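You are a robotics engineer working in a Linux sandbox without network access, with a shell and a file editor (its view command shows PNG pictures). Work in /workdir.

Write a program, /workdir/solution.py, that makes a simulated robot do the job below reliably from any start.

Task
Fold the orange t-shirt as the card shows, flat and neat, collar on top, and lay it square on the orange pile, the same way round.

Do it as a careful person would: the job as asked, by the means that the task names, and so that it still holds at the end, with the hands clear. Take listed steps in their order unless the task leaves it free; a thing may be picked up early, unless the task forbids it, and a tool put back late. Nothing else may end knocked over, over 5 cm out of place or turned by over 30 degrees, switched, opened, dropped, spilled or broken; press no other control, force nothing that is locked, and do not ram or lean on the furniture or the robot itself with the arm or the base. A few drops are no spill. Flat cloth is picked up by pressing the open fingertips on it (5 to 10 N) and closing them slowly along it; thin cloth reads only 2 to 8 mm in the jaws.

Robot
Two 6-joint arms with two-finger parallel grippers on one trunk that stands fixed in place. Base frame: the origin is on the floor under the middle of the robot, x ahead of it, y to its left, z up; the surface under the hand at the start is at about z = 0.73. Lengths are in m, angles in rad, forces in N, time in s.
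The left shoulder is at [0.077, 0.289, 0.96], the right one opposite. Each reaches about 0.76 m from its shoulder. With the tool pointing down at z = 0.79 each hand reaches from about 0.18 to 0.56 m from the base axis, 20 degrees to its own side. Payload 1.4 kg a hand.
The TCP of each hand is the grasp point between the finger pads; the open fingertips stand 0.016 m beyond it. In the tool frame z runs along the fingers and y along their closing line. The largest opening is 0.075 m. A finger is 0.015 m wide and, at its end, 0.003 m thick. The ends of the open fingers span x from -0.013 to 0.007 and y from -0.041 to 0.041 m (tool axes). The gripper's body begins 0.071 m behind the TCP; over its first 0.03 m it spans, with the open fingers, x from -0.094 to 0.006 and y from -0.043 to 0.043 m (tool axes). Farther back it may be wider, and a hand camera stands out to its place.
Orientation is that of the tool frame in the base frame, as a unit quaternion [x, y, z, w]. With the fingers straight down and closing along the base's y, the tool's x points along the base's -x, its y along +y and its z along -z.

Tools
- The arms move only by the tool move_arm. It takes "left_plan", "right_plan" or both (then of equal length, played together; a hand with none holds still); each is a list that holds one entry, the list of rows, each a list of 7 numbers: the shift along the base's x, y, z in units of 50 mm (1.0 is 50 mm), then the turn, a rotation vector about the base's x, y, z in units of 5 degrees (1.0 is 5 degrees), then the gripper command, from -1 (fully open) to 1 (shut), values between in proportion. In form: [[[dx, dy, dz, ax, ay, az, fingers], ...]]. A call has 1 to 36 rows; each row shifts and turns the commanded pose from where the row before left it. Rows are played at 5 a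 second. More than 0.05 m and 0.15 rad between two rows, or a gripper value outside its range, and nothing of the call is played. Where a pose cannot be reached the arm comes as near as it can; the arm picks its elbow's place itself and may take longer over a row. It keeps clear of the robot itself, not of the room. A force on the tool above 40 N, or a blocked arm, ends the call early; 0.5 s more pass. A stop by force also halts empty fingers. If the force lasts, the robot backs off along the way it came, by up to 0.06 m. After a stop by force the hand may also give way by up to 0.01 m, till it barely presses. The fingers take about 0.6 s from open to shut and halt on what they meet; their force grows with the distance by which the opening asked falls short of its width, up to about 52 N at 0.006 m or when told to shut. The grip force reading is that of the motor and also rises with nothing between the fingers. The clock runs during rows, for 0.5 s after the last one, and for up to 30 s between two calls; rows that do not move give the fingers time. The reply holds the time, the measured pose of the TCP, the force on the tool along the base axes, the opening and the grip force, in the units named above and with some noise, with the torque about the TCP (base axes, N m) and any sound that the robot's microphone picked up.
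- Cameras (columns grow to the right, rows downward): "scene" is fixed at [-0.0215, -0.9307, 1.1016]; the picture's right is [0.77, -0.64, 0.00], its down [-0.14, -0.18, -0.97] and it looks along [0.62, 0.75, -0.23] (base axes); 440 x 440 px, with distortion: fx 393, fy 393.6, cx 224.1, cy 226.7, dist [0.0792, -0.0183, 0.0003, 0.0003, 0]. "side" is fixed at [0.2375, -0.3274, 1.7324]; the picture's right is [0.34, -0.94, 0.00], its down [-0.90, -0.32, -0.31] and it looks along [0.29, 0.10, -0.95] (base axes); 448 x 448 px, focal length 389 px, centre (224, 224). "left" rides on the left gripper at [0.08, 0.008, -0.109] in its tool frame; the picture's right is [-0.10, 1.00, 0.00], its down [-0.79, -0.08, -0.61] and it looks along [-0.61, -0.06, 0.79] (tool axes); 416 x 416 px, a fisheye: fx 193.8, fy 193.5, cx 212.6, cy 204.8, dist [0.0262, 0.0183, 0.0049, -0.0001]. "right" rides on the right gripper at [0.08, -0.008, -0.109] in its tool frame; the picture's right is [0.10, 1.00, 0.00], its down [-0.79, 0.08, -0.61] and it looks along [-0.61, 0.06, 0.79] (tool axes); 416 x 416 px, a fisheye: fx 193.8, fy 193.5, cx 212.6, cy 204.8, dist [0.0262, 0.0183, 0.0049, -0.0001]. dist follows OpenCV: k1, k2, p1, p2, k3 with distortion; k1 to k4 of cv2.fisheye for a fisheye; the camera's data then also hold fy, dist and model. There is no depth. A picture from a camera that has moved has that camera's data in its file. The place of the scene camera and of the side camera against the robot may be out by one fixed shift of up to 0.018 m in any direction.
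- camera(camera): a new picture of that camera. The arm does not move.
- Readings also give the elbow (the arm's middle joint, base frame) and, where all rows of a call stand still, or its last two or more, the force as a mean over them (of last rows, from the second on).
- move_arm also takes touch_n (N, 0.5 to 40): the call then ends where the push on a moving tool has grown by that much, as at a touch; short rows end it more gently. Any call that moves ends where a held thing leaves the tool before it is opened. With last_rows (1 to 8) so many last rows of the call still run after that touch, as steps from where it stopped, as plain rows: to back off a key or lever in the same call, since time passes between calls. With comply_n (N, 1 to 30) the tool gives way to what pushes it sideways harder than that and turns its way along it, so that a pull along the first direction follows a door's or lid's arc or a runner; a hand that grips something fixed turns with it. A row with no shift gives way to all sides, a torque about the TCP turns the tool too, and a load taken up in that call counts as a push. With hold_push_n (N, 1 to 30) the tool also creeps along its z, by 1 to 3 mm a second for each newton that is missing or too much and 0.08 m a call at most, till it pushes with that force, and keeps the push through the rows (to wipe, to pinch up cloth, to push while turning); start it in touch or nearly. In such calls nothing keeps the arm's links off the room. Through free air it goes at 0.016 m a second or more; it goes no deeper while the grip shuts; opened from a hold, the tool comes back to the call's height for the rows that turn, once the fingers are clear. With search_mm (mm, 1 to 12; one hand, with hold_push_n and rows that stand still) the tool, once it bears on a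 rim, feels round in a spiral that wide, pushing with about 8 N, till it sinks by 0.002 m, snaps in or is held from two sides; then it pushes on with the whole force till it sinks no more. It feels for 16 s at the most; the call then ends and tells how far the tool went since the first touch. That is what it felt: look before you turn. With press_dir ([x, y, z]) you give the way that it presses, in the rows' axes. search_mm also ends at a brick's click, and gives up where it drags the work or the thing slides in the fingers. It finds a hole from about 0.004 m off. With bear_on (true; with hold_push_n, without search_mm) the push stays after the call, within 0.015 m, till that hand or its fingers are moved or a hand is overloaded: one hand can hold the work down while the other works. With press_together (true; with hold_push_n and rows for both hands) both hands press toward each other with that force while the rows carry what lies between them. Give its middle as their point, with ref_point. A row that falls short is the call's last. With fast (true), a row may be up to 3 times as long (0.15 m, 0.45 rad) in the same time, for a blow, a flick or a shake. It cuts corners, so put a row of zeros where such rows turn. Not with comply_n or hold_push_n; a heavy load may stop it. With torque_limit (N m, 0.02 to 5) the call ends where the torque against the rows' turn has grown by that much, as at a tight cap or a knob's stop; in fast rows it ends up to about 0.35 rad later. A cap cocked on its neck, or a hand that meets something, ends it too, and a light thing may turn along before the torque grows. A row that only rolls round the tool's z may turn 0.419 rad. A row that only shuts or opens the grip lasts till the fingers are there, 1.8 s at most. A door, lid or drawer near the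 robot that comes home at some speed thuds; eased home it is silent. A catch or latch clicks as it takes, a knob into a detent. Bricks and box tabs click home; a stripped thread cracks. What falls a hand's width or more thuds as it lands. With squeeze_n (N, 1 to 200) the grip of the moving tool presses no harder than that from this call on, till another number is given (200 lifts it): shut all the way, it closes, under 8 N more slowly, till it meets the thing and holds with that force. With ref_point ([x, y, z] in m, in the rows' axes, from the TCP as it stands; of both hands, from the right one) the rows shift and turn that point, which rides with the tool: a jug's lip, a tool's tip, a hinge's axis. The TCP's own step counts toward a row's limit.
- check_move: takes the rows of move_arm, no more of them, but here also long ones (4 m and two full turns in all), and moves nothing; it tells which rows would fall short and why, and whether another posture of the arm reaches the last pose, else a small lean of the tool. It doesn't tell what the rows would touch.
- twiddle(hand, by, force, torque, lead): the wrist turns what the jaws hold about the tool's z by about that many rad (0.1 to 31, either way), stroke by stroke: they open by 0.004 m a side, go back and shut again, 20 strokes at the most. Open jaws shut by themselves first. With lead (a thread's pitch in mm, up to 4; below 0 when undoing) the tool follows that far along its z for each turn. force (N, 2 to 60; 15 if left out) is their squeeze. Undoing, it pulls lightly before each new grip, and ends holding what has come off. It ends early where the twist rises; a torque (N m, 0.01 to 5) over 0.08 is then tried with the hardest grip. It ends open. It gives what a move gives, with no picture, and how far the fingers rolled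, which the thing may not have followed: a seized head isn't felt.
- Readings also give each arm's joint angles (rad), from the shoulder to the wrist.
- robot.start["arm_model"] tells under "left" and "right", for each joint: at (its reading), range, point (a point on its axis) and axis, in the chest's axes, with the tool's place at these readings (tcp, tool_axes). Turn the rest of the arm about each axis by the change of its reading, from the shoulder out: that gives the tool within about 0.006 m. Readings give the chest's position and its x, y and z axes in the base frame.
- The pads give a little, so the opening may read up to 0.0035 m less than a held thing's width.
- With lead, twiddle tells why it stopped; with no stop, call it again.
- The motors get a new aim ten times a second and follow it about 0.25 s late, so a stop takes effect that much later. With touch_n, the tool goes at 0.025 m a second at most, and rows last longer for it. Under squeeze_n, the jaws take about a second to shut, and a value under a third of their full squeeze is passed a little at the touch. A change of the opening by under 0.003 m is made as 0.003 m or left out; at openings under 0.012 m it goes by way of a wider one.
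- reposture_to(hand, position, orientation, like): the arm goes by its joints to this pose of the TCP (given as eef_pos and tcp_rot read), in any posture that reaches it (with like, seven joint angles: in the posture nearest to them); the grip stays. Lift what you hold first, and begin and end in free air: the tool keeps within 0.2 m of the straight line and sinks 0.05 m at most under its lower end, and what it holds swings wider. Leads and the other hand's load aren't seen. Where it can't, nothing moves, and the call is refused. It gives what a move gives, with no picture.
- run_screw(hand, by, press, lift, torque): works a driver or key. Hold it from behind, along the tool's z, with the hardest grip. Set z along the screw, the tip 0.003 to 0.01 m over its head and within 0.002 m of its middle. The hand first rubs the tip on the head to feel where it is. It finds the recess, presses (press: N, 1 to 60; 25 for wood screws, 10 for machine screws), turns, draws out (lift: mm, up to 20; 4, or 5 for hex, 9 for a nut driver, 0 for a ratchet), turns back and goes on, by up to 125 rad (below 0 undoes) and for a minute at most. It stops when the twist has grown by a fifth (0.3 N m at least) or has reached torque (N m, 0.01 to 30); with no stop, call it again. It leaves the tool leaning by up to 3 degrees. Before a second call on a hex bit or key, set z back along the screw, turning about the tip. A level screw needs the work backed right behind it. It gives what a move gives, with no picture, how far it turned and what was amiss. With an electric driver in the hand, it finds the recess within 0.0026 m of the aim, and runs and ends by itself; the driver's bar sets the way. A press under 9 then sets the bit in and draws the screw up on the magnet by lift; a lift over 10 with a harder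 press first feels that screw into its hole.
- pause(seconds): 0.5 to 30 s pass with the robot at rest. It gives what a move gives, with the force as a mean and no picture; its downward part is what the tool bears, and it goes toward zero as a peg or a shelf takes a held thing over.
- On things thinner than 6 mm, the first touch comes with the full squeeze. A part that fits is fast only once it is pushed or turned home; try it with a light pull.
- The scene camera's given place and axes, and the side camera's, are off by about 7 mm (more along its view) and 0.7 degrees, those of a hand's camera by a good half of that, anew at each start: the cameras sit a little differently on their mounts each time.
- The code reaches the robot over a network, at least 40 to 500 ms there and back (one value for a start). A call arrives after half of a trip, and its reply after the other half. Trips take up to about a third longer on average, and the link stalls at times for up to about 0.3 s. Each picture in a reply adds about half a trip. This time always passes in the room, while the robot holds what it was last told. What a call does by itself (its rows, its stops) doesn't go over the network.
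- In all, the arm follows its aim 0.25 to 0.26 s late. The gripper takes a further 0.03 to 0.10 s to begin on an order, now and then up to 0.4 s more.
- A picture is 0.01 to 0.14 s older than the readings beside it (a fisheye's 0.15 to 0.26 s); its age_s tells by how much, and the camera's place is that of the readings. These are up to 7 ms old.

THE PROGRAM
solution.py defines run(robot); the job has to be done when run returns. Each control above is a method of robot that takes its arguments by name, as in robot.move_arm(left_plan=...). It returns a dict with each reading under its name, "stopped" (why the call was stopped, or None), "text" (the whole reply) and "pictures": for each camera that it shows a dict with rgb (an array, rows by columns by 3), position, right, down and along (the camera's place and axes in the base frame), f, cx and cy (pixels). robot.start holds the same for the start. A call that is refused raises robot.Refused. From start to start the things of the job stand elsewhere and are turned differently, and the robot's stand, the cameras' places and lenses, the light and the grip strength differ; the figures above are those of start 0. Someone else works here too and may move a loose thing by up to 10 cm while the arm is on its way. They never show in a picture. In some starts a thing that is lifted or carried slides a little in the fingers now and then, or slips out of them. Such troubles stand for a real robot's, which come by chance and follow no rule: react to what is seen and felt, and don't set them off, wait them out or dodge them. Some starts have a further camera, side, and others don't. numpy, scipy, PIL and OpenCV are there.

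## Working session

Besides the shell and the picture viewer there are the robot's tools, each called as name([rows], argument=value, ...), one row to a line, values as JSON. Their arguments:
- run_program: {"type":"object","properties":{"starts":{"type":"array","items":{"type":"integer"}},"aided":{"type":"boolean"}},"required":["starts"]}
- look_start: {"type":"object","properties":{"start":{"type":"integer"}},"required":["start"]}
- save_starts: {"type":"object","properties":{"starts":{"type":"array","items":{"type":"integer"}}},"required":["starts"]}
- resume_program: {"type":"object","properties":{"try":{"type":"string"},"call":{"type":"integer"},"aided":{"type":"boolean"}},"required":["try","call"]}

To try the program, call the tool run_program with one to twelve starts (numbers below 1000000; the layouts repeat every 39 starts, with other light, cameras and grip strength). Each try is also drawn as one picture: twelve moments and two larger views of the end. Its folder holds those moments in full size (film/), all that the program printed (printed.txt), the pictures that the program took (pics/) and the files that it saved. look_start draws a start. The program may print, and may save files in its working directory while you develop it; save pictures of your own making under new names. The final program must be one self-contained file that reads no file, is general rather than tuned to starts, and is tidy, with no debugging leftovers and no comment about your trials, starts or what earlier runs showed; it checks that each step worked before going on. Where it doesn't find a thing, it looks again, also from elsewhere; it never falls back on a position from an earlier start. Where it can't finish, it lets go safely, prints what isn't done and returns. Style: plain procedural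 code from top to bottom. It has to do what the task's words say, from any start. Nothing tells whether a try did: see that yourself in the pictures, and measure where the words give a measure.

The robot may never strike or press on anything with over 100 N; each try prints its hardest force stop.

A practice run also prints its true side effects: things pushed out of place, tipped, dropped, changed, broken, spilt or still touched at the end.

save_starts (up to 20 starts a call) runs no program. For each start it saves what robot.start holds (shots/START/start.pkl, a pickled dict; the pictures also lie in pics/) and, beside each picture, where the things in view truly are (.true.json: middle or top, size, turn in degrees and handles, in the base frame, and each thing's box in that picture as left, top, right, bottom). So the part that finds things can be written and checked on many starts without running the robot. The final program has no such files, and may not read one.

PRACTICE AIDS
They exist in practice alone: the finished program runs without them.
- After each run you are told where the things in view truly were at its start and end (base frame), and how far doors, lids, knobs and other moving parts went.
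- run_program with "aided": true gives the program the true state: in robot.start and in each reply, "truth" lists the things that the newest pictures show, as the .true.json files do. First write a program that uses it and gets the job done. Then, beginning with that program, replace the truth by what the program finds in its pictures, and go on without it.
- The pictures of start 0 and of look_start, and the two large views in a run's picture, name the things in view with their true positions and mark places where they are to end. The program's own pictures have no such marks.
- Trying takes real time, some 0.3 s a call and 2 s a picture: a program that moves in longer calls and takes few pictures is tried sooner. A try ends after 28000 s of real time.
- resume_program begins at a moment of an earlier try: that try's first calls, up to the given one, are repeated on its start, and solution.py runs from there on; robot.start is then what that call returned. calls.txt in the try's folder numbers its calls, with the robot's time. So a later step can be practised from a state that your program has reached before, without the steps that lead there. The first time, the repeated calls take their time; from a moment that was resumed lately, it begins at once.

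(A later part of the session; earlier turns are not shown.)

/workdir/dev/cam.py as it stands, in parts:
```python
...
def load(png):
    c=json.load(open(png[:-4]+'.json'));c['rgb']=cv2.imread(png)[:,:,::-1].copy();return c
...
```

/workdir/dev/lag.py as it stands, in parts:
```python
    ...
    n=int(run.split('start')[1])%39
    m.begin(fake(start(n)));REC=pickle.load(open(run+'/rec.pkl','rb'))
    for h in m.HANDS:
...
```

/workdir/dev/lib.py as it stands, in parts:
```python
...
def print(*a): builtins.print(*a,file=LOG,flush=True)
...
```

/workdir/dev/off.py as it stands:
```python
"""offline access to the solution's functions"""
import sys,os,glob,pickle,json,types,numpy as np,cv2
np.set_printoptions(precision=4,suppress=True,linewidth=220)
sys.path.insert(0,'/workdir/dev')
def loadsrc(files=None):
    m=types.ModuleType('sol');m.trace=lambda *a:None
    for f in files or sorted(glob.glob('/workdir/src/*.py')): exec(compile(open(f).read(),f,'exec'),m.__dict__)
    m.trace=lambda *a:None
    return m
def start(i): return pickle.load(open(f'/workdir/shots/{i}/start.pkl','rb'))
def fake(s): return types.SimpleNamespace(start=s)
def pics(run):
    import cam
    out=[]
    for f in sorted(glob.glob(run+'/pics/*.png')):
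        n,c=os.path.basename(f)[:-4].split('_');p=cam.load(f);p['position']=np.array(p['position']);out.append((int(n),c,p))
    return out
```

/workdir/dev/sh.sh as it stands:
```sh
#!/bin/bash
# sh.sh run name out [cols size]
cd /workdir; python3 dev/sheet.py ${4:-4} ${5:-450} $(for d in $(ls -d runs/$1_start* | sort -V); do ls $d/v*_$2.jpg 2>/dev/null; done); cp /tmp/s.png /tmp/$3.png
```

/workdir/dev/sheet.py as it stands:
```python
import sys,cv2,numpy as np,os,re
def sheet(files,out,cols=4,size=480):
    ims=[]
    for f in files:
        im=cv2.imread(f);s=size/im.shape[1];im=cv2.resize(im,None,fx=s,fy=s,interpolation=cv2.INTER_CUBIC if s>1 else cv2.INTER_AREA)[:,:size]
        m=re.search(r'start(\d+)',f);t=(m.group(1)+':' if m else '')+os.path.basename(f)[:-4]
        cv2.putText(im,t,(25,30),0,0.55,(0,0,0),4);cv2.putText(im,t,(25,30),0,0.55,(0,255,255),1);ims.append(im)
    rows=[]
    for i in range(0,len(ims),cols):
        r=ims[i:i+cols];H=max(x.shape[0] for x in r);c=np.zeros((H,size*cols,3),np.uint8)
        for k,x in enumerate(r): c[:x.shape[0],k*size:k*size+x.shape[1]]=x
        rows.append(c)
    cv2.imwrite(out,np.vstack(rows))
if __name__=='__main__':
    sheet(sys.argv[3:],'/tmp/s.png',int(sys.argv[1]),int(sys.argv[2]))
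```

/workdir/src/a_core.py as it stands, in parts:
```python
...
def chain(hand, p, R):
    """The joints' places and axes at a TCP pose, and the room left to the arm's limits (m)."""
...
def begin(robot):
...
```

View /tmp/a.png

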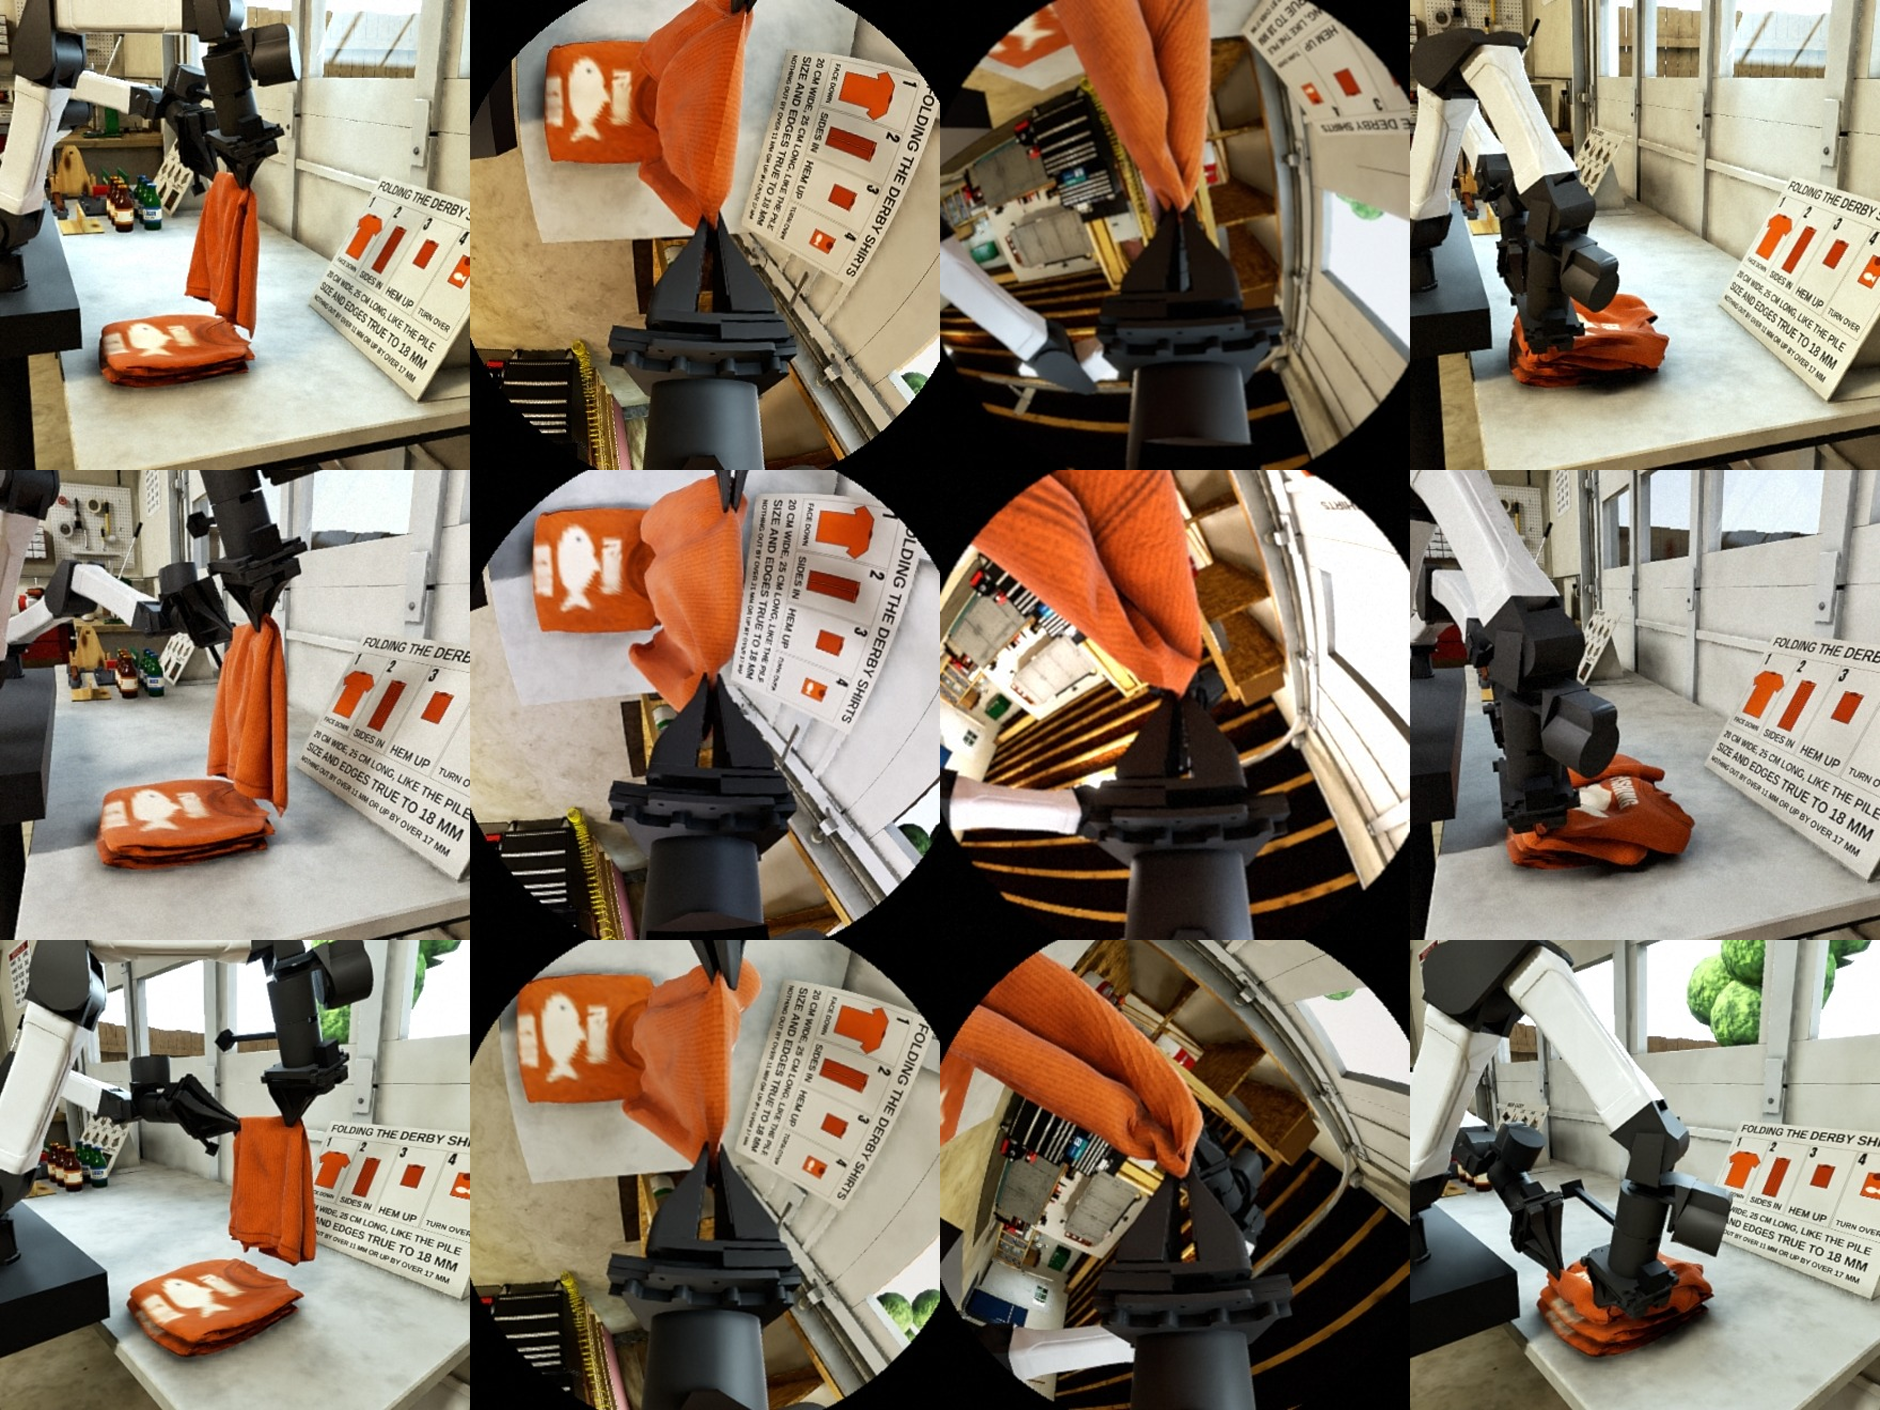

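View /tmp/b.png

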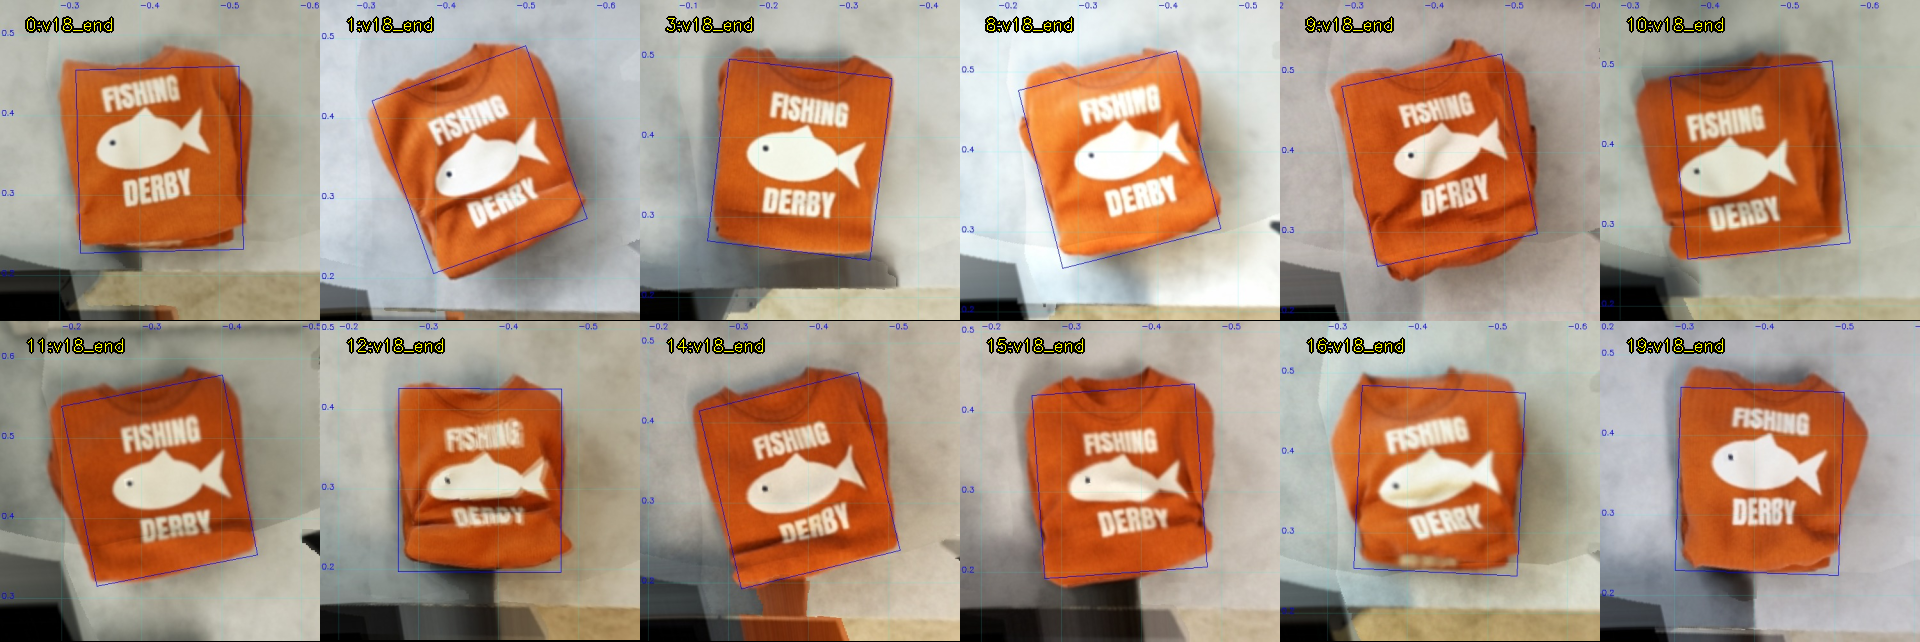

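```bash
cd /workdir && dev/sh.sh 011 hang_scene a 6 320; cat dev/mock.py; cat dev/truths.py; grep -n "t=" runs/011_start12/log.txt | sed -n 14,24p | cut -c1-200;  grep -n "t=" runs/012_start12/log.txt | sed -n 14,24p | cut -c1-200
```

```text
"""dry run of solution.py on an ideal robot: prints the room to limits for each call"""
import sys;sys.path.insert(0,'/workdir/dev')
from off import *
from scipy.spatial.transform import Rotation as Rot
class Mock:
    class Refused(Exception): pass
    def __init__(s,m,n):
        s.m=m;s.start=start(n);s.r=dict(s.start);s.aim={h:(np.array(s.r[h+'_eef_pos']),Rot.from_quat(s.r[h+'_tcp_rot']).as_matrix()) for h in m.HANDS};s.n=0
    def move_arm(s,**k):
        m=s.m;s.r=dict(s.r,stopped=None,text='');out=[]
        for h in m.HANDS:
            if h+'_plan' not in k: continue
            rows=k[h+'_plan'][0];p,R=s.aim[h];rm=9;cz=9;pl=9
            for r in rows:
                assert np.linalg.norm(r[:3])<=1 and np.linalg.norm(r[3:6])*5<=8.59
                p=p+np.array(r[:3])*.05;R=m.turn(np.radians(r[3:6])*5)@R;rm=min(rm,m.chain(h,p,R)[2])
                c=p+R@[0.08,0,-0.109];cz=min(cz,c[2])
                if c[2]<0.91: pl=min(pl,c[0])
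            s.aim[h]=p,R;s.r[h+'_eef_pos']=p;s.r[h+'_tcp_rot']=Rot.from_matrix(R).as_quat();s.r[h+'_finger_force']=50;s.r[h+'_grip_width']=max(0.003,(1-rows[-1][6])/2*.075)
            if rm<0.005 or cz<0.765 or pl<0.19: out.append('%s to %s room %.3f camz %.3f camx %.3f'%(h,m.S.goal[h][0],rm,cz,pl))
        s.r['time']+=0.2*len(rows)+0.8;s.n+=1;assert len(rows)<=36
        if out: print('  call',s.n,*out)
        return s.r
    def camera(s,camera): return s.start
    def pause(s,seconds): s.r['time']+=seconds;return s.r
def dry(n,frame=None):
    os.makedirs('/tmp/dry_start%d'%n,exist_ok=True);os.chdir('/tmp/dry_start%d'%n)
    m=types.ModuleType('sol');exec(compile(open('/workdir/solution.py').read(),'solution.py','exec'),m.__dict__)
    t=json.load(open(glob.glob('/workdir/shots/%d/pics/*scene.true.json'%(n%39))[0]))['things'];t=[x for x in t if x['name']=='orange t-shirt'][0]
    fr=np.array([t['neck'][0]-0.484,t['neck'][1],0]);m.survey=lambda:(fr,[]);m.save=lambda *a:0;m.DRY=True;import truths;tp=truths.pile(n)[0];m.DRYPILE=np.r_[tp['centre'][:2],np.radians(tp['yaw']+90)];m.trace=lambda *a:0;m.take=lambda *a:[]
    r=Mock(m,n%39);print('start',n,fr);m.run(r);print('  time %.0f calls %d'%(r.r['time'],r.n))
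if __name__=='__main__':
    for n in sys.argv[1:]: dry(int(n))
import json,glob,numpy as np
def things(n):
    best={}
    for g in sorted(glob.glob(f'/workdir/shots/{n%39}/pics/*.true.json')):
        for t in json.load(open(g))['things']:
            best.setdefault((t['name'],round(t['centre'][2],2)),t)
    return best
def pile(n):
    T=things(n);top=[t for (k,z),t in T.items() if k.startswith('folded') and z>0.75][0];bot=[t for (k,z),t in T.items() if k.startswith('folded') and z<0.75][0]
    return top,bot
def shirt(n):
    t=[t for (k,z),t in things(n).items() if k=='orange t-shirt'][0];return t['corners'][0][0],t['centre'][1]
if __name__=='__main__':
    for n in range(20):
        a,b=pile(n);print(n,shirt(n),a['centre'],a['yaw'],a['size'],'| lower',np.round(np.subtract(b['centre'],a['centre']),3)[:2],b['yaw']-a['yaw'])
19:  t=51.1 w=139 l [0.362  0.3293 0.7453] err[-3  0 -1] F[0 2 2] w0.0394 r [ 0.3582 -0.1096  0.7452] err[-2  1 -1] F[0 0 2] w0.0400 
20:  t=52.8 w=149 l [0.361  0.3282 0.7331] err[-4 -1  0] F[-2  0 11] w0.0394 r [ 0.3583 -0.1105  0.7348] err[-2  0  2] F[ 0  1 11] w0.0397 
22:  t=56.2 w=184 l [0.3631 0.3287 0.7329] err[-2  0  0] F[ 0  0 12] w0.0035 r [ 0.3609 -0.1114  0.7345] err[ 1 -1  1] F[-1  0 12] w0.0035 
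24:  t=57.7 w=209 l [0.36   0.3281 0.7494] err[-3 -1 -1] F[-1 -2 -3] w0.0035 r [ 0.3588 -0.1141  0.75  ] err[-2 -3 -2] F[ 1  1 -2] w0.0035 
25:  t=63.8 w=268 l [0.2571 0.3293 1.1504] err[-5 -1  0] F[0 2 2] w0.0035 r [ 0.2596 -0.1169  1.1521] err[-2  1  2] F[2 2 2] w0.0032 
27:  t=68.8 w=316 l [0.6602 0.3274 0.7483] err[-5 -3 -2] F[-6 -1  2] w0.0035 r [ 0.6606 -0.1157  0.7488] err[-4  2 -1] F[-8 -4  1] w0.0032 
28:  t=70.9 w=334 l [0.6722 0.3338 0.8258] err[7 3 6] F[-1  0 -1] w0.0304 r [ 0.6711 -0.1167  0.8195] err[6 1 0] F[-1  0 -1] w0.0302 
29:  t=73.8 w=337 l [0.4839 0.2835 0.9735] err[-1  0  3] F[-1  1 -2] w0.0748 r [ 0.4836 -0.097   0.9775] err[-1  0  7] F[-1 -2 -4] w0.0748 
33:  t=78.3 w=347 l [0.4187 0.3262 0.7472] err[-1  1  1] F[0 0 1] w0.0302 r [ 0.3329 -0.0142  0.7465] err[-3  3  0] F[1 1 2] w0.0299 
34:  t=80.1 w=357 l [0.4147 0.3251 0.7329] err[-5  0  0] F[ 0  0 13] w0.0299 r [ 0.3344 -0.0158  0.7356] err[-1  1  3] F[-1  0 10] w0.0299 
36:  t=83.3 w=394 l [0.4216 0.3256 0.7329] err[2 0 0] F[-1  0 12] w0.0032 r [ 0.3367 -0.0173  0.7356] err[1 0 3] F[ 0  1 13] w0.0020 
19:  t=51.9 w=145 l [0.3693 0.3287 0.7456] err[-3  0  0] F[0 2 2] w0.0394 r [ 0.355  -0.1096  0.7456] err[-2  0  0] F[1 0 2] w0.0400 
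20:  t=53.7 w=157 l [0.3688 0.3284 0.7332] err[-3 -1  0] F[-1  0 11] w0.0394 r [ 0.3533 -0.1115  0.7349] err[-4 -2  2] F[-2 -1 11] w0.0397 
22:  t=57.3 w=197 l [0.3707 0.3295 0.733 ] err[-1  1  0] F[ 0  0 13] w0.0032 r [ 0.3552 -0.1118  0.7346] err[-2 -2  2] F[-3 -2 12] w0.0029 
24:  t=59.3 w=220 l [0.3693 0.3303 0.7507] err[-1  1  0] F[-1 -2 -3] w0.0032 r [ 0.3557 -0.112   0.7517] err[ 0  0 -1] F[ 2  2 -2] w0.0029 
26:  t=65.2 w=285 l [0.2584 0.33   1.1497] err[-4 -1  0] F[0 2 2] w0.0032 r [ 0.2592 -0.1188  1.1499] err[-3 -1  0] F[2 0 0] w0.0029 
27:  t=69.8 w=344 l [0.6501 0.3288 0.7485] err[-5 -2 -1] F[-5 -1  2] w0.0032 r [ 0.6494 -0.1167  0.7484] err[-6  1 -2] F[-7 -4  1] w0.0029 
28:  t=72.0 w=366 l [0.6618 0.3328 0.8254] err[7 2 5] F[-1  0 -1] w0.0302 r [ 0.6608 -0.1171  0.8222] err[6 1 2] F[-1 -1 -1] w0.0299 
29:  t=75.0 w=372 l [0.4737 0.2839 0.9737] err[-1  1  4] F[-2  1 -2] w0.0751 r [ 0.4715 -0.0984  0.977 ] err[-4 -2  7] F[-2 -2 -4] w0.0748 
33:  t=79.6 w=384 l [0.4006 0.3238 0.7466] err[-1  1  1] F[0 0 1] w0.0302 r [ 0.3171 -0.0095  0.7464] err[-3  2  0] F[1 1 2] w0.0299 
34:  t=81.4 w=397 l [0.3974 0.3222 0.733 ] err[-4 -1  0] F[ 0  0 13] w0.0302 r [ 0.3161 -0.0134  0.7355] err[-4 -2  2] F[-3 -2 12] w0.0299 
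36:  t=85.0 w=435 l [0.4056 0.3226 0.733 ] err[4 0 0] F[ 1  1 11] w0.0032 r [ 0.3237 -0.0136  0.7354] err[ 4 -3  2] F[-2 -2 13] w0.0017 
```

View /tmp/a.png

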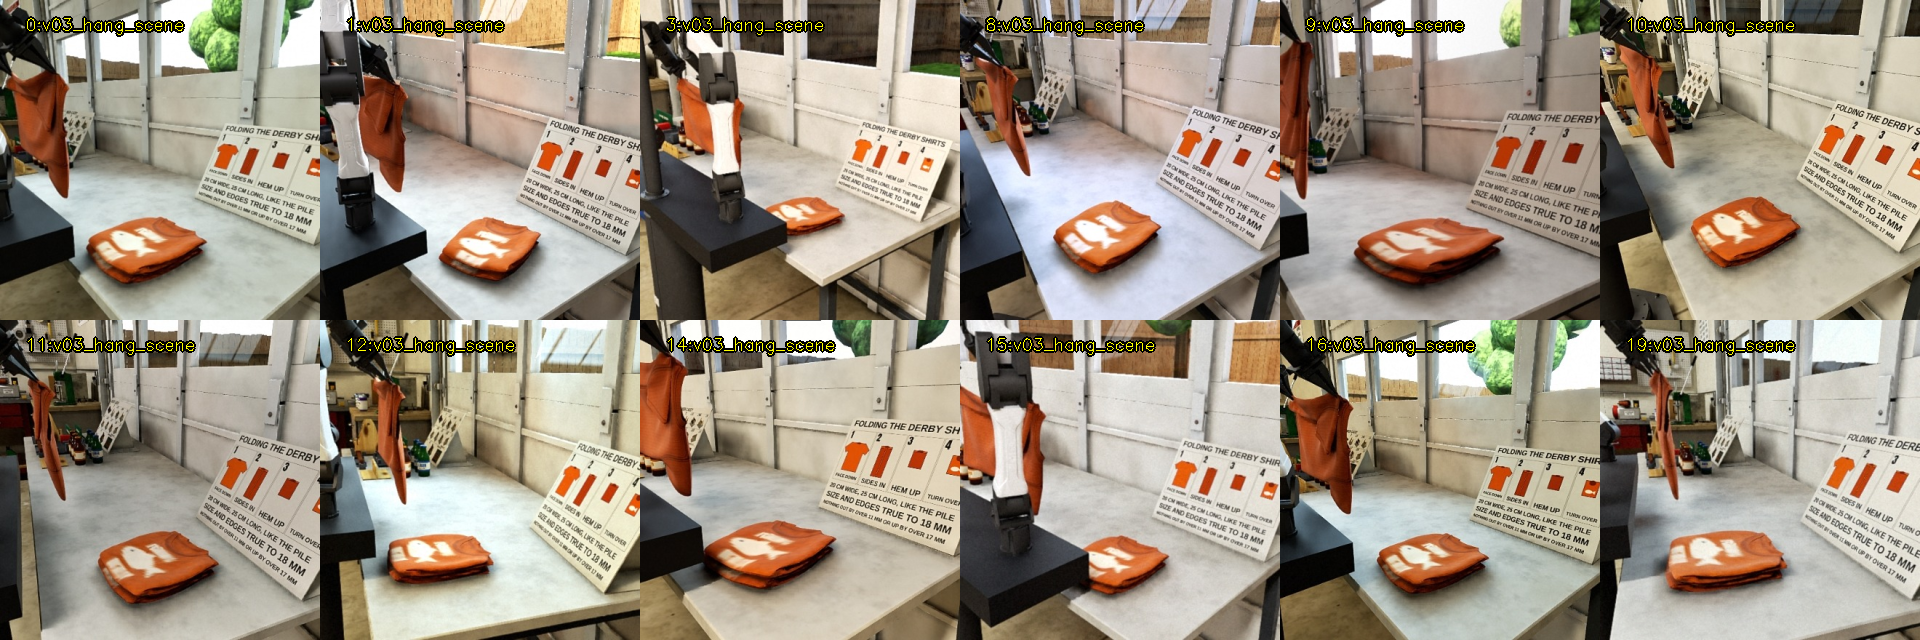

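```bash
cd /workdir && for d in $(ls -d runs/011_start* | sort -V); do echo -n "$d "; grep -h "truth" $d/log.txt | sed -n 2p | cut -c1-330; done; cat dev/off.py; cat dev/build.sh
```

```text
runs/011_start0    truth [[0.278, 0.305, 0.885], [0.246, 0.291, 1.11], [0.247, -0.098, 1.0], [0.289, -0.076, 0.784]] neck [0.258, -0.178, 1.05] top 1.169 open 0.16 {}
runs/011_start1    truth [[0.278, 0.302, 0.884], [0.245, 0.292, 1.1], [0.235, -0.093, 0.998], [0.287, -0.077, 0.79]] neck [0.255, -0.179, 1.057] top 1.163 open 0.13 {}
runs/011_start3    truth [[0.284, 0.435, 0.887], [0.251, 0.426, 1.104], [0.244, 0.037, 0.993], [0.298, 0.058, 0.791]] neck [0.254, -0.045, 1.053] top 1.164 open 0.14 {}
runs/011_start8    truth [[0.283, 0.397, 0.875], [0.249, 0.395, 1.102], [0.248, 0.01, 0.992], [0.29, 0.016, 0.787]] neck [0.254, -0.078, 1.054] top 1.162 open 0.14 {}
runs/011_start9    truth [[0.25, 0.344, 0.883], [0.252, 0.342, 1.101], [0.244, -0.05, 0.99], [0.256, -0.045, 0.784]] neck [0.26, -0.126, 1.062] top 1.163 open 0.1 {}
runs/011_start10    truth [[0.283, 0.25, 0.887], [0.244, 0.242, 1.1], [0.247, -0.143, 0.997], [0.296, -0.124, 0.795]] neck [0.259, -0.23, 1.054] top 1.167 open 0.13 {}
runs/011_start11    truth [[0.28, 0.444, 0.884], [0.244, 0.435, 1.098], [0.235, 0.044, 0.993], [0.289, 0.064, 0.786]] neck [0.262, -0.037, 1.053] top 1.162 open 0.14 {}
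runs/011_start12    truth [[0.266, 0.347, 0.88], [0.251, 0.344, 1.112], [0.248, -0.046, 1.007], [0.291, -0.036, 0.788]] neck [0.26, -0.13, 1.058] top 1.166 open 0.13 {}
runs/011_start14    truth [[0.261, 0.348, 0.881], [0.244, 0.341, 1.106], [0.246, -0.05, 1.0], [0.297, -0.027, 0.792]] neck [0.259, -0.129, 1.055] top 1.167 open 0.12 {}
runs/011_start15    truth [[0.263, 0.352, 0.881], [0.25, 0.343, 1.101], [0.246, -0.048, 1.003], [0.297, -0.031, 0.788]] neck [0.257, -0.124, 1.056] top 1.165 open 0.15 {}
runs/011_start16    truth [[0.269, 0.295, 0.875], [0.241, 0.29, 1.114], [0.243, -0.092, 0.994], [0.294, -0.086, 0.793]] neck [0.268, -0.177, 1.062] top 1.164 open 0.14 {}
runs/011_start19    truth [[0.27, 0.358, 0.88], [0.245, 0.344, 1.102], [0.242, -0.047, 1.0], [0.282, -0.023, 0.779]] neck [0.257, -0.125, 1.047] top 1.163 open 0.13 {}
"""offline access to the solution's functions"""
import sys,os,glob,pickle,json,types,numpy as np,cv2
np.set_printoptions(precision=4,suppress=True,linewidth=220)
sys.path.insert(0,'/workdir/dev')
def loadsrc(files=None):
    m=types.ModuleType('sol');m.trace=lambda *a:None
    for f in files or sorted(glob.glob('/workdir/src/*.py')): exec(compile(open(f).read(),f,'exec'),m.__dict__)
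    m.trace=lambda *a:None
    return m
def start(i): return pickle.load(open(f'/workdir/shots/{i}/start.pkl','rb'))
def fake(s): return types.SimpleNamespace(start=s)
def pics(run):
    import cam
    out=[]
    for f in sorted(glob.glob(run+'/pics/*.png')):
        n,c=os.path.basename(f)[:-4].split('_');p=cam.load(f);p['position']=np.array(p['position']);out.append((int(n),c,p))
    return out
#!/bin/bash
# usage: build.sh experiment.py
cd /workdir; cat src/*.py dev/harness.py dev/$1 > solution.py; python3 -c "import ast;ast.parse(open('/workdir/solution.py').read())"
```

```bash
cd /workdir && sed -n 52,95p dev/e6.py | cut -c1-300; dev/sh.sh 011 strip a 6 320; dev/sh.sh 011 packet b 6 320; dev/sh.sh 011 round c 6 320; python3 - <<'E'
import cv2,numpy as np
cv2.imwrite('/tmp/a.png',np.vstack([cv2.imread('/tmp/%s.png'%k) for k in 'abc']))
E
```

```text
    f,pts=see('flipped',folded(-1,0.105),frame_at((0.68-0.105,yc),q,(0.25,0)))
    A=line(pts,(0.04,0.105),(0.42,0.105));B=line(pts,(0.02,-0.182),(0.26,-0.182),0.04);Hm=line(pts,(0,-0.16),(0,0.08))
    if DRY: tip=np.array([0.383,-0.285])
    else:
        near=pts[np.linalg.norm(pts-[0.37,-0.27],axis=1)<0.07];sc=near@[0.236,-0.972];tip=near[sc>sc.max()-0.003].mean(0)
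    corner=crossing(B,Hm);note('foldA',A.ravel(),'sideB',B.ravel(),'hem',Hm.ravel(),'tip',tip)
    wB=0.03
    P={'left':corner+[0.013,0.004+wB/2],'right':tip+[-0.005,0.013+wB/2]}
    Lb={h:crossing(A,np.array([(P[h][0],0),(P[h][0],1)]))[1]-2*HALF_WIDTH for h in HANDS}
    full={'left':abs(P['left'][1]),'right':max(abs(P['right'][1]),0.252)}
    G={h:(at_height(placed(f,P[h]),0.733),facing(h,0,np.degrees(f[2]-q))) for h in HANDS}
    if not pinch(G,wB): note('MISSED B')
    def pt(h,t,z):
        r=full[h]+Lb[h];end=np.array([P[h][0] if h=='left' else 0.372,Lb[h]+r-wB/2-0.016])
        return at_height(placed(f,P[h]+t*(end-P[h])),0.733+z[0]+z[1]*r)
    move({h:[(pt(h,0.08,(0.015,0.2)),None,0,0),(pt(h,0.3,(0.005,0.65)),),(pt(h,0.55,(0.005,0.75)),),(pt(h,0.8,(0.015,0.5)),),(pt(h,1,(0.026,0)),turn(np.radians(20)*np.array([0,1,0]))@G[h][1])] for h in HANDS},speed=0.15,rest=1)
    let_go(HANDS,0.04,(0.008,0,0));O=folded(-HALF_WIDTH,HALF_WIDTH)
    f,pts=see('sides',O,f,0.737)
    note('edges',line(pts,(0.04,0.103),(0.44,0.103)).ravel(),line(pts,(0.04,-0.103),(0.44,-0.103)).ravel())
    cF=np.clip(c0-0.01,-0.04,0.06)
    g=slide(f,(0.25,0),[(0.49,(yc+cF)/2+0.01,q/2),(0.48,cF,0.05)],{'left':((0.06,0.065),tool(-90)),'right':((0.42,-0.065),tool(0))},0.737)
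    f,pts=see('strip',O,g,0.737)
    El,Er,Hm,Nk=line(pts,(0.02,0.103),(0.44,0.103)),line(pts,(0.02,-0.103),(0.44,-0.103)),line(pts,(0,-0.08),(0,0.08)),line(pts,(0.485,-0.03),(0.485,0.03),0.02)
    note('strip',El.ravel(),Er.ravel(),Hm.ravel(),Nk.ravel())
    yaw=np.degrees(f[2]);C={'left':crossing(El,Hm),'right':crossing(Er,Hm)};neck=Nk[:,0].mean()
    if not pinch({h:(at_height(placed(f,C[h]+[wH/2,-s*0.016]),0.736),facing(h,33,yaw)) for h,s in SIDE.items()},wH,6): note('MISSED H')
    half=np.linalg.norm((where('left')[0]-where('right')[0])[:2])/2+0.002;v0=(C['left'][1]+C['right'][1])/2;v1=(El[1,1]+Er[1,1])/2
    end=neck-wH/2-0.016
    def wp(t,z,tilt,*r): return {h:(at_height(placed(f,[0.02+t*(end-0.02),v0+t*(v1-v0)+s*half]),z),turn(np.radians(-tilt)*np.array([0,1,0]))@facing(h,33,yaw),*r) for h,s in SIDE.items()}
    move(seq(wp(0.06,0.78,0,0,0),wp(0.3,0.87,0),wp(0.57,0.905,5),wp(0.84,0.85,30),wp(1,0.778,45)),speed=0.17,rest=1)
    let_go(HANDS,0.04,(0.006,0,0))
    O=rect(0,0.238,0.105)
    def packet(name,g):
        f,pts=see(name,O,g,0.741)
        E=[line(pts,O[i]*.85+O[(i+1)%4]*.15,O[i]*.15+O[(i+1)%4]*.85) for i in range(4)];note(name,np.round(E,3).tolist());return f,E
    f,E=packet('packet',np.r_[placed(f,[neck-0.238,v1]),f[2]])
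    yP=max(pile[1]+0.30,-0.06);mid=(0.119,0);a0=f[2];c=placed(f,mid)
    def spots(f,first):
        out={}
        for h,s in SIDE.items():
            d=spin2(np.radians(first))@[0,s*0.092];out[h]=(local_to(f,placed(f,mid)+d),facing(h,25,first-15))
        return out
    f=slide(f,mid,[(0.44,(c[1]+yP)/2,a0-0.15),(0.385,yP,a0-np.radians(82))],spots(f,42),0.74)
    f=slide(f,mid,[(0.365,yP,np.radians(-164))],spots(f,42),0.74)
```

View /tmp/a.png

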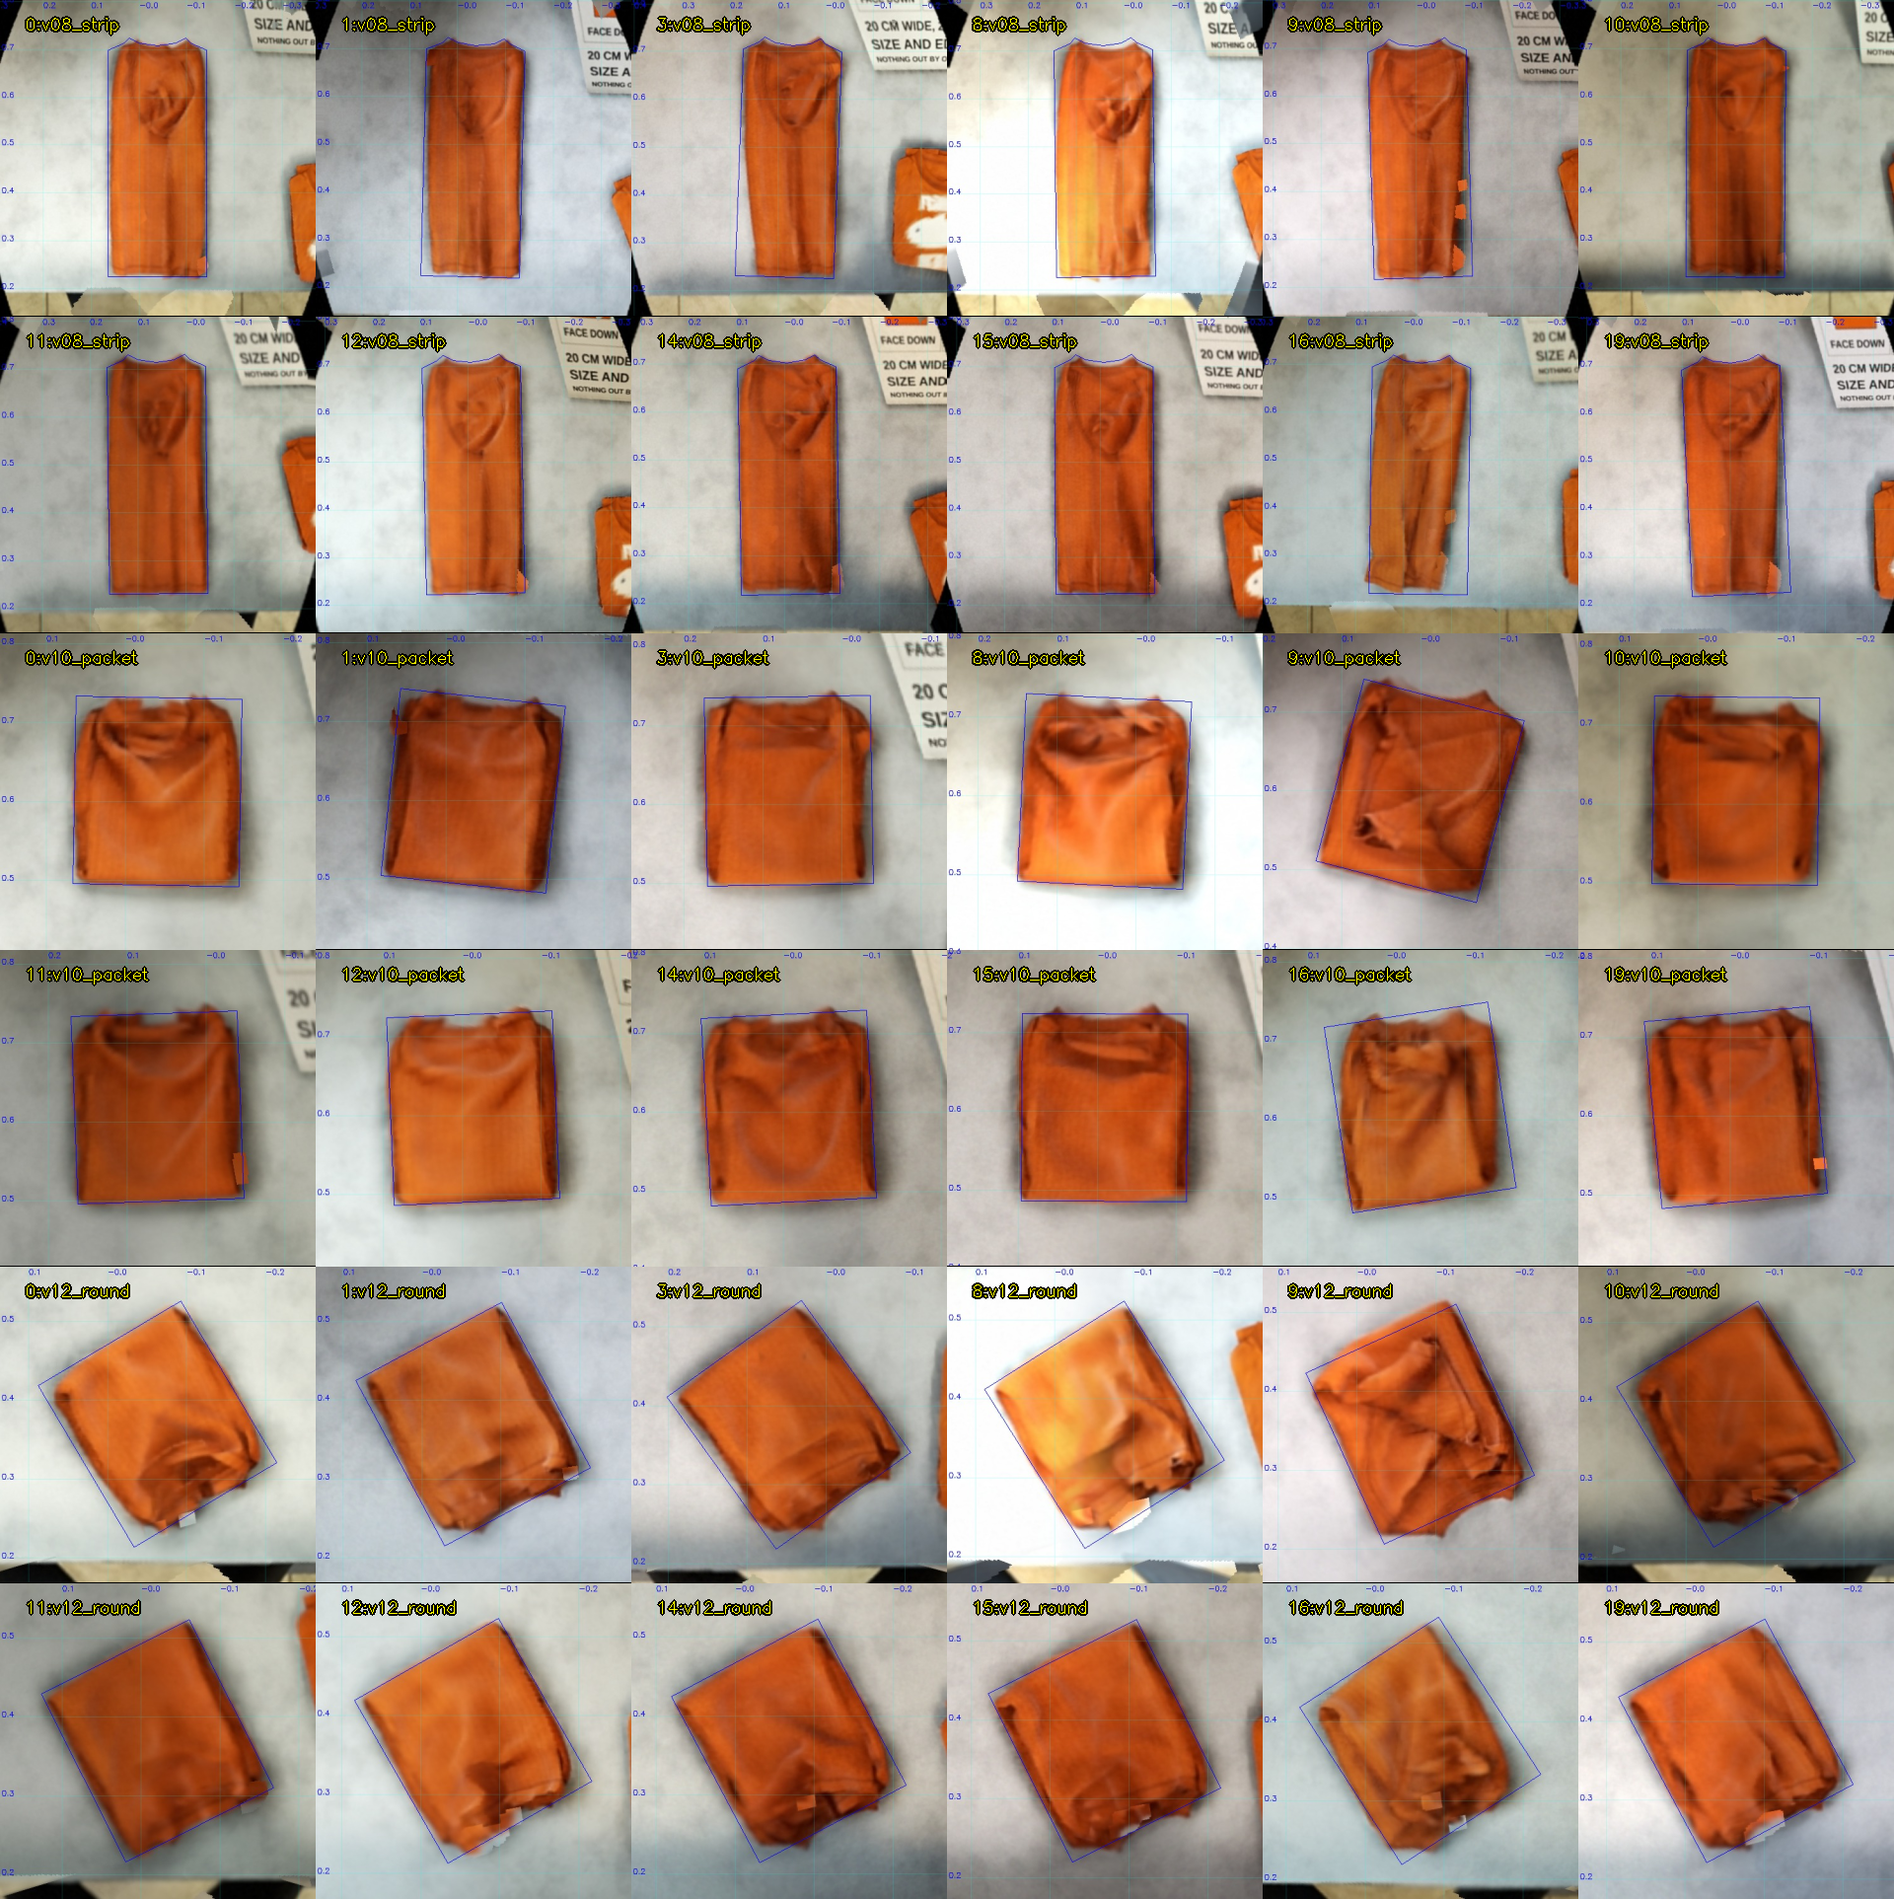

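```bash
cd /workdir
cat > dev/gap.py <<'E'
import sys;sys.path.insert(0,'/workdir/dev')
from off import *
from scipy.spatial.transform import Rotation as Rot
def cloud(m,h,p,R):
    P=m.chain(h,p,R)[0];out=[]
    segs=[(P[1],P[2],0.04,'upper'),(P[2],P[3],0.04,'fore'),(P[3],P[4],0.04,'link'),(P[4],p+R@[-0.044,0,-0.09],0.04,'body'),(p+R@[-0.075,0,-0.085],p+R@[-0.015,0,-0.085],0.035,'rail'),(p+R@[-0.02,0,-0.06],p+R@[0,0,0.005],0.012,'finger'),(p+R@[0,0,-0.11],p+R@[0.08,0,-0.115],0.02,'cam')]
    pts=np.vstack([np.linspace(a,b,8) for a,b,_,_ in segs]);return pts,np.repeat([s[2] for s in segs],8),np.repeat([s[3] for s in segs],8)
def gap(m,poses):
    (a,ra,na),(b,rb,nb)=[cloud(m,h,*poses[h]) for h in m.HANDS]
    d=np.linalg.norm(a[:,None]-b[None],axis=-1)-ra[:,None]-rb[None];i,j=np.unravel_index(d.argmin(),d.shape);return d[i,j],na[i],nb[j]
if __name__=='__main__':
    m=loadsrc()
    for d in sorted(glob.glob('/workdir/runs/%s_start*'%sys.argv[1])):
        n=int(d.split('start')[1]);m.begin(fake(start(n%39)));R=pickle.load(open(d+'/rec.pkl','rb'));ok=[];bad=[]
        for aim,r in R:
            g=gap(m,{h:(np.array(r[h+'_eef_pos']),Rot.from_quat(r[h+'_tcp_rot']).as_matrix()) for h in m.HANDS})
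            (bad if 'meet' in r['text'] else ok).append((round(g[0],3),g[1],g[2],round(r['time'])))
        print(n,'ok',[' '.join(map(str,x)) for x in sorted(ok)[:3]],'| meet',[' '.join(map(str,x)) for x in bad[:4]])
E
python3 dev/gap.py 012; python3 dev/gap.py 011; grep -h "blocked" -B1 runs/012_start16/log.txt | cut -c1-300
```

```text
0 ok ['0.014 rail cam 216', '0.02 rail cam 214', '0.022 rail cam 199'] | meet []
1 ok ['0.005 fore fore 96', '0.015 rail rail 143', '0.016 link fore 105'] | meet ['0.014 fore fore 98', '0.015 fore fore 100', '0.016 fore fore 101', '0.015 fore fore 102']
10 ok ['0.014 fore fore 125', '0.015 fore fore 106', '0.02 link fore 114'] | meet ['0.023 fore fore 108', '0.021 fore fore 110', '0.021 fore fore 111', '0.021 link fore 112']
11 ok ['-0.028 rail cam 212', '-0.02 rail cam 209', '-0.016 rail cam 201'] | meet ['0.049 link fore 118']
12 ok ['0.019 fore fore 113', '0.027 rail rail 158', '0.028 rail rail 156'] | meet []
14 ok ['0.016 fore fore 102', '0.021 fore fore 112', '0.024 fore fore 120'] | meet ['0.025 fore fore 104', '0.024 fore fore 105', '0.021 fore fore 107', '0.02 fore fore 109']
15 ok ['0.02 rail rail 180', '0.025 fore fore 117', '0.026 rail rail 178'] | meet ['0.031 link fore 119', '0.031 link fore 121', '0.03 link fore 123', '0.033 link fore 123']
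16 ok ['0.015 rail rail 169', '0.017 rail cam 214', '0.019 rail rail 170'] | meet []
19 ok ['0.023 fore fore 113', '0.025 rail cam 206', '0.03 rail rail 160'] | meet []
3 ok ['0.017 rail rail 174', '0.018 rail rail 161', '0.023 rail rail 214'] | meet ['0.054 fore fore 113']
8 ok ['0.032 link fore 115', '0.037 fore fore 141', '0.04 link fore 117'] | meet ['0.04 link fore 118', '0.039 link fore 121', '0.038 fore fore 123', '0.04 link fore 129']
9 ok ['-0.001 rail cam 216', '0.002 rail cam 214', '0.004 rail cam 203'] | meet ['0.024 fore fore 118', '0.024 fore fore 120', '0.024 fore fore 121', '0.024 link fore 122']
0 ok ['0.035 rail rail 155', '0.036 rail rail 157', '0.045 rail rail 173'] | meet []
1 ok ['0.015 rail rail 138', '0.019 rail rail 140', '0.035 rail rail 125'] | meet []
10 ok ['0.027 rail rail 134', '0.031 rail rail 135', '0.043 rail cam 185'] | meet []
11 ok ['0.039 rail rail 153', '0.039 rail rail 164', '0.04 rail rail 152'] | meet []
12 ok ['0.045 rail rail 167', '0.046 rail rail 165', '0.047 rail rail 132'] | meet []
14 ok ['0.033 rail rail 150', '0.037 rail rail 148', '0.04 rail rail 139'] | meet []
15 ok ['0.045 rail rail 139', '0.047 rail rail 138', '0.047 rail rail 149'] | meet []
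16 ok ['-0.015 rail rail 171', '-0.012 rail rail 172', '0.021 rail rail 133'] | meet ['0.127 link fore 115', '0.029 rail rail 127']
19 ok ['0.027 rail rail 132', '0.029 rail rail 130', '0.031 rail rail 168'] | meet []
3 ok ['0.014 rail rail 154', '0.017 rail rail 152', '0.02 rail rail 166'] | meet []
8 ok ['0.033 rail rail 173', '0.036 rail rail 184', '0.043 rail rail 149'] | meet []
9 ok ['0.037 rail cam 212', '0.042 rail cam 198', '0.043 rail cam 200'] | meet []
  t=108.7 w=658 l [0.4966 0.1882 0.7324] err[-3  1 -5] F[2 0 6] w0.0000 r [ 0.4867 -0.1433  0.7382] err[-1  0  1] F[-2 -1  7] w0.0000 
  t=114.5 w=728 l [ 0.3219 -0.0441  0.7382] err[-6 39  1] F[ 2 -5  1] w0.0000 r [ 0.6555 -0.0981  0.7406] err[ -3 -22   4] F[0 1 1] w0.0000 stopped in row 22 (left hand): the arm was blocked (arm near the other arm); the commanded pose is now the measured one
--
   truth {'centre': [0.353, -0.435, 0.786], 'corners': [[0.455, -0.549, 0.766], [0.485, -0.345, 0.783], [0.267, -0.345, 0.784], [0.262, -0.524, 0.783]], 'top_z': 0.813, 'own_corners': [[0.453, -0.391, 0.779], [0.418, -0.505, 0.773], [0.411, -0.398, 0.795], [0.408, -0.468, 0.772]], 'lies_open': 0.26,
  t=235.1 w=1603 l [ 0.2673 -0.3723  0.7952] err[ 20   5 -61] F[-2  7  1] w0.0400 r [ 0.2501 -0.4894  0.7958] err[  8   2 -62] F[-1  2  1] w0.0396 stopped in row 5 (left hand): the arm was blocked (arm near the robot's body); the commanded pose is now the measured one
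  t=237.1 w=1617 l [ 0.249  -0.3783  0.8474] err[ 1 -1 -8] F[ 1 -1  0] w0.0400 r [ 0.2466 -0.4955  0.857 ] err[ 5 -5 -1] F[0 0 0] w0.0396 stopped in row 3 (left hand): the arm was blocked; the commanded pose is now the measured one
```

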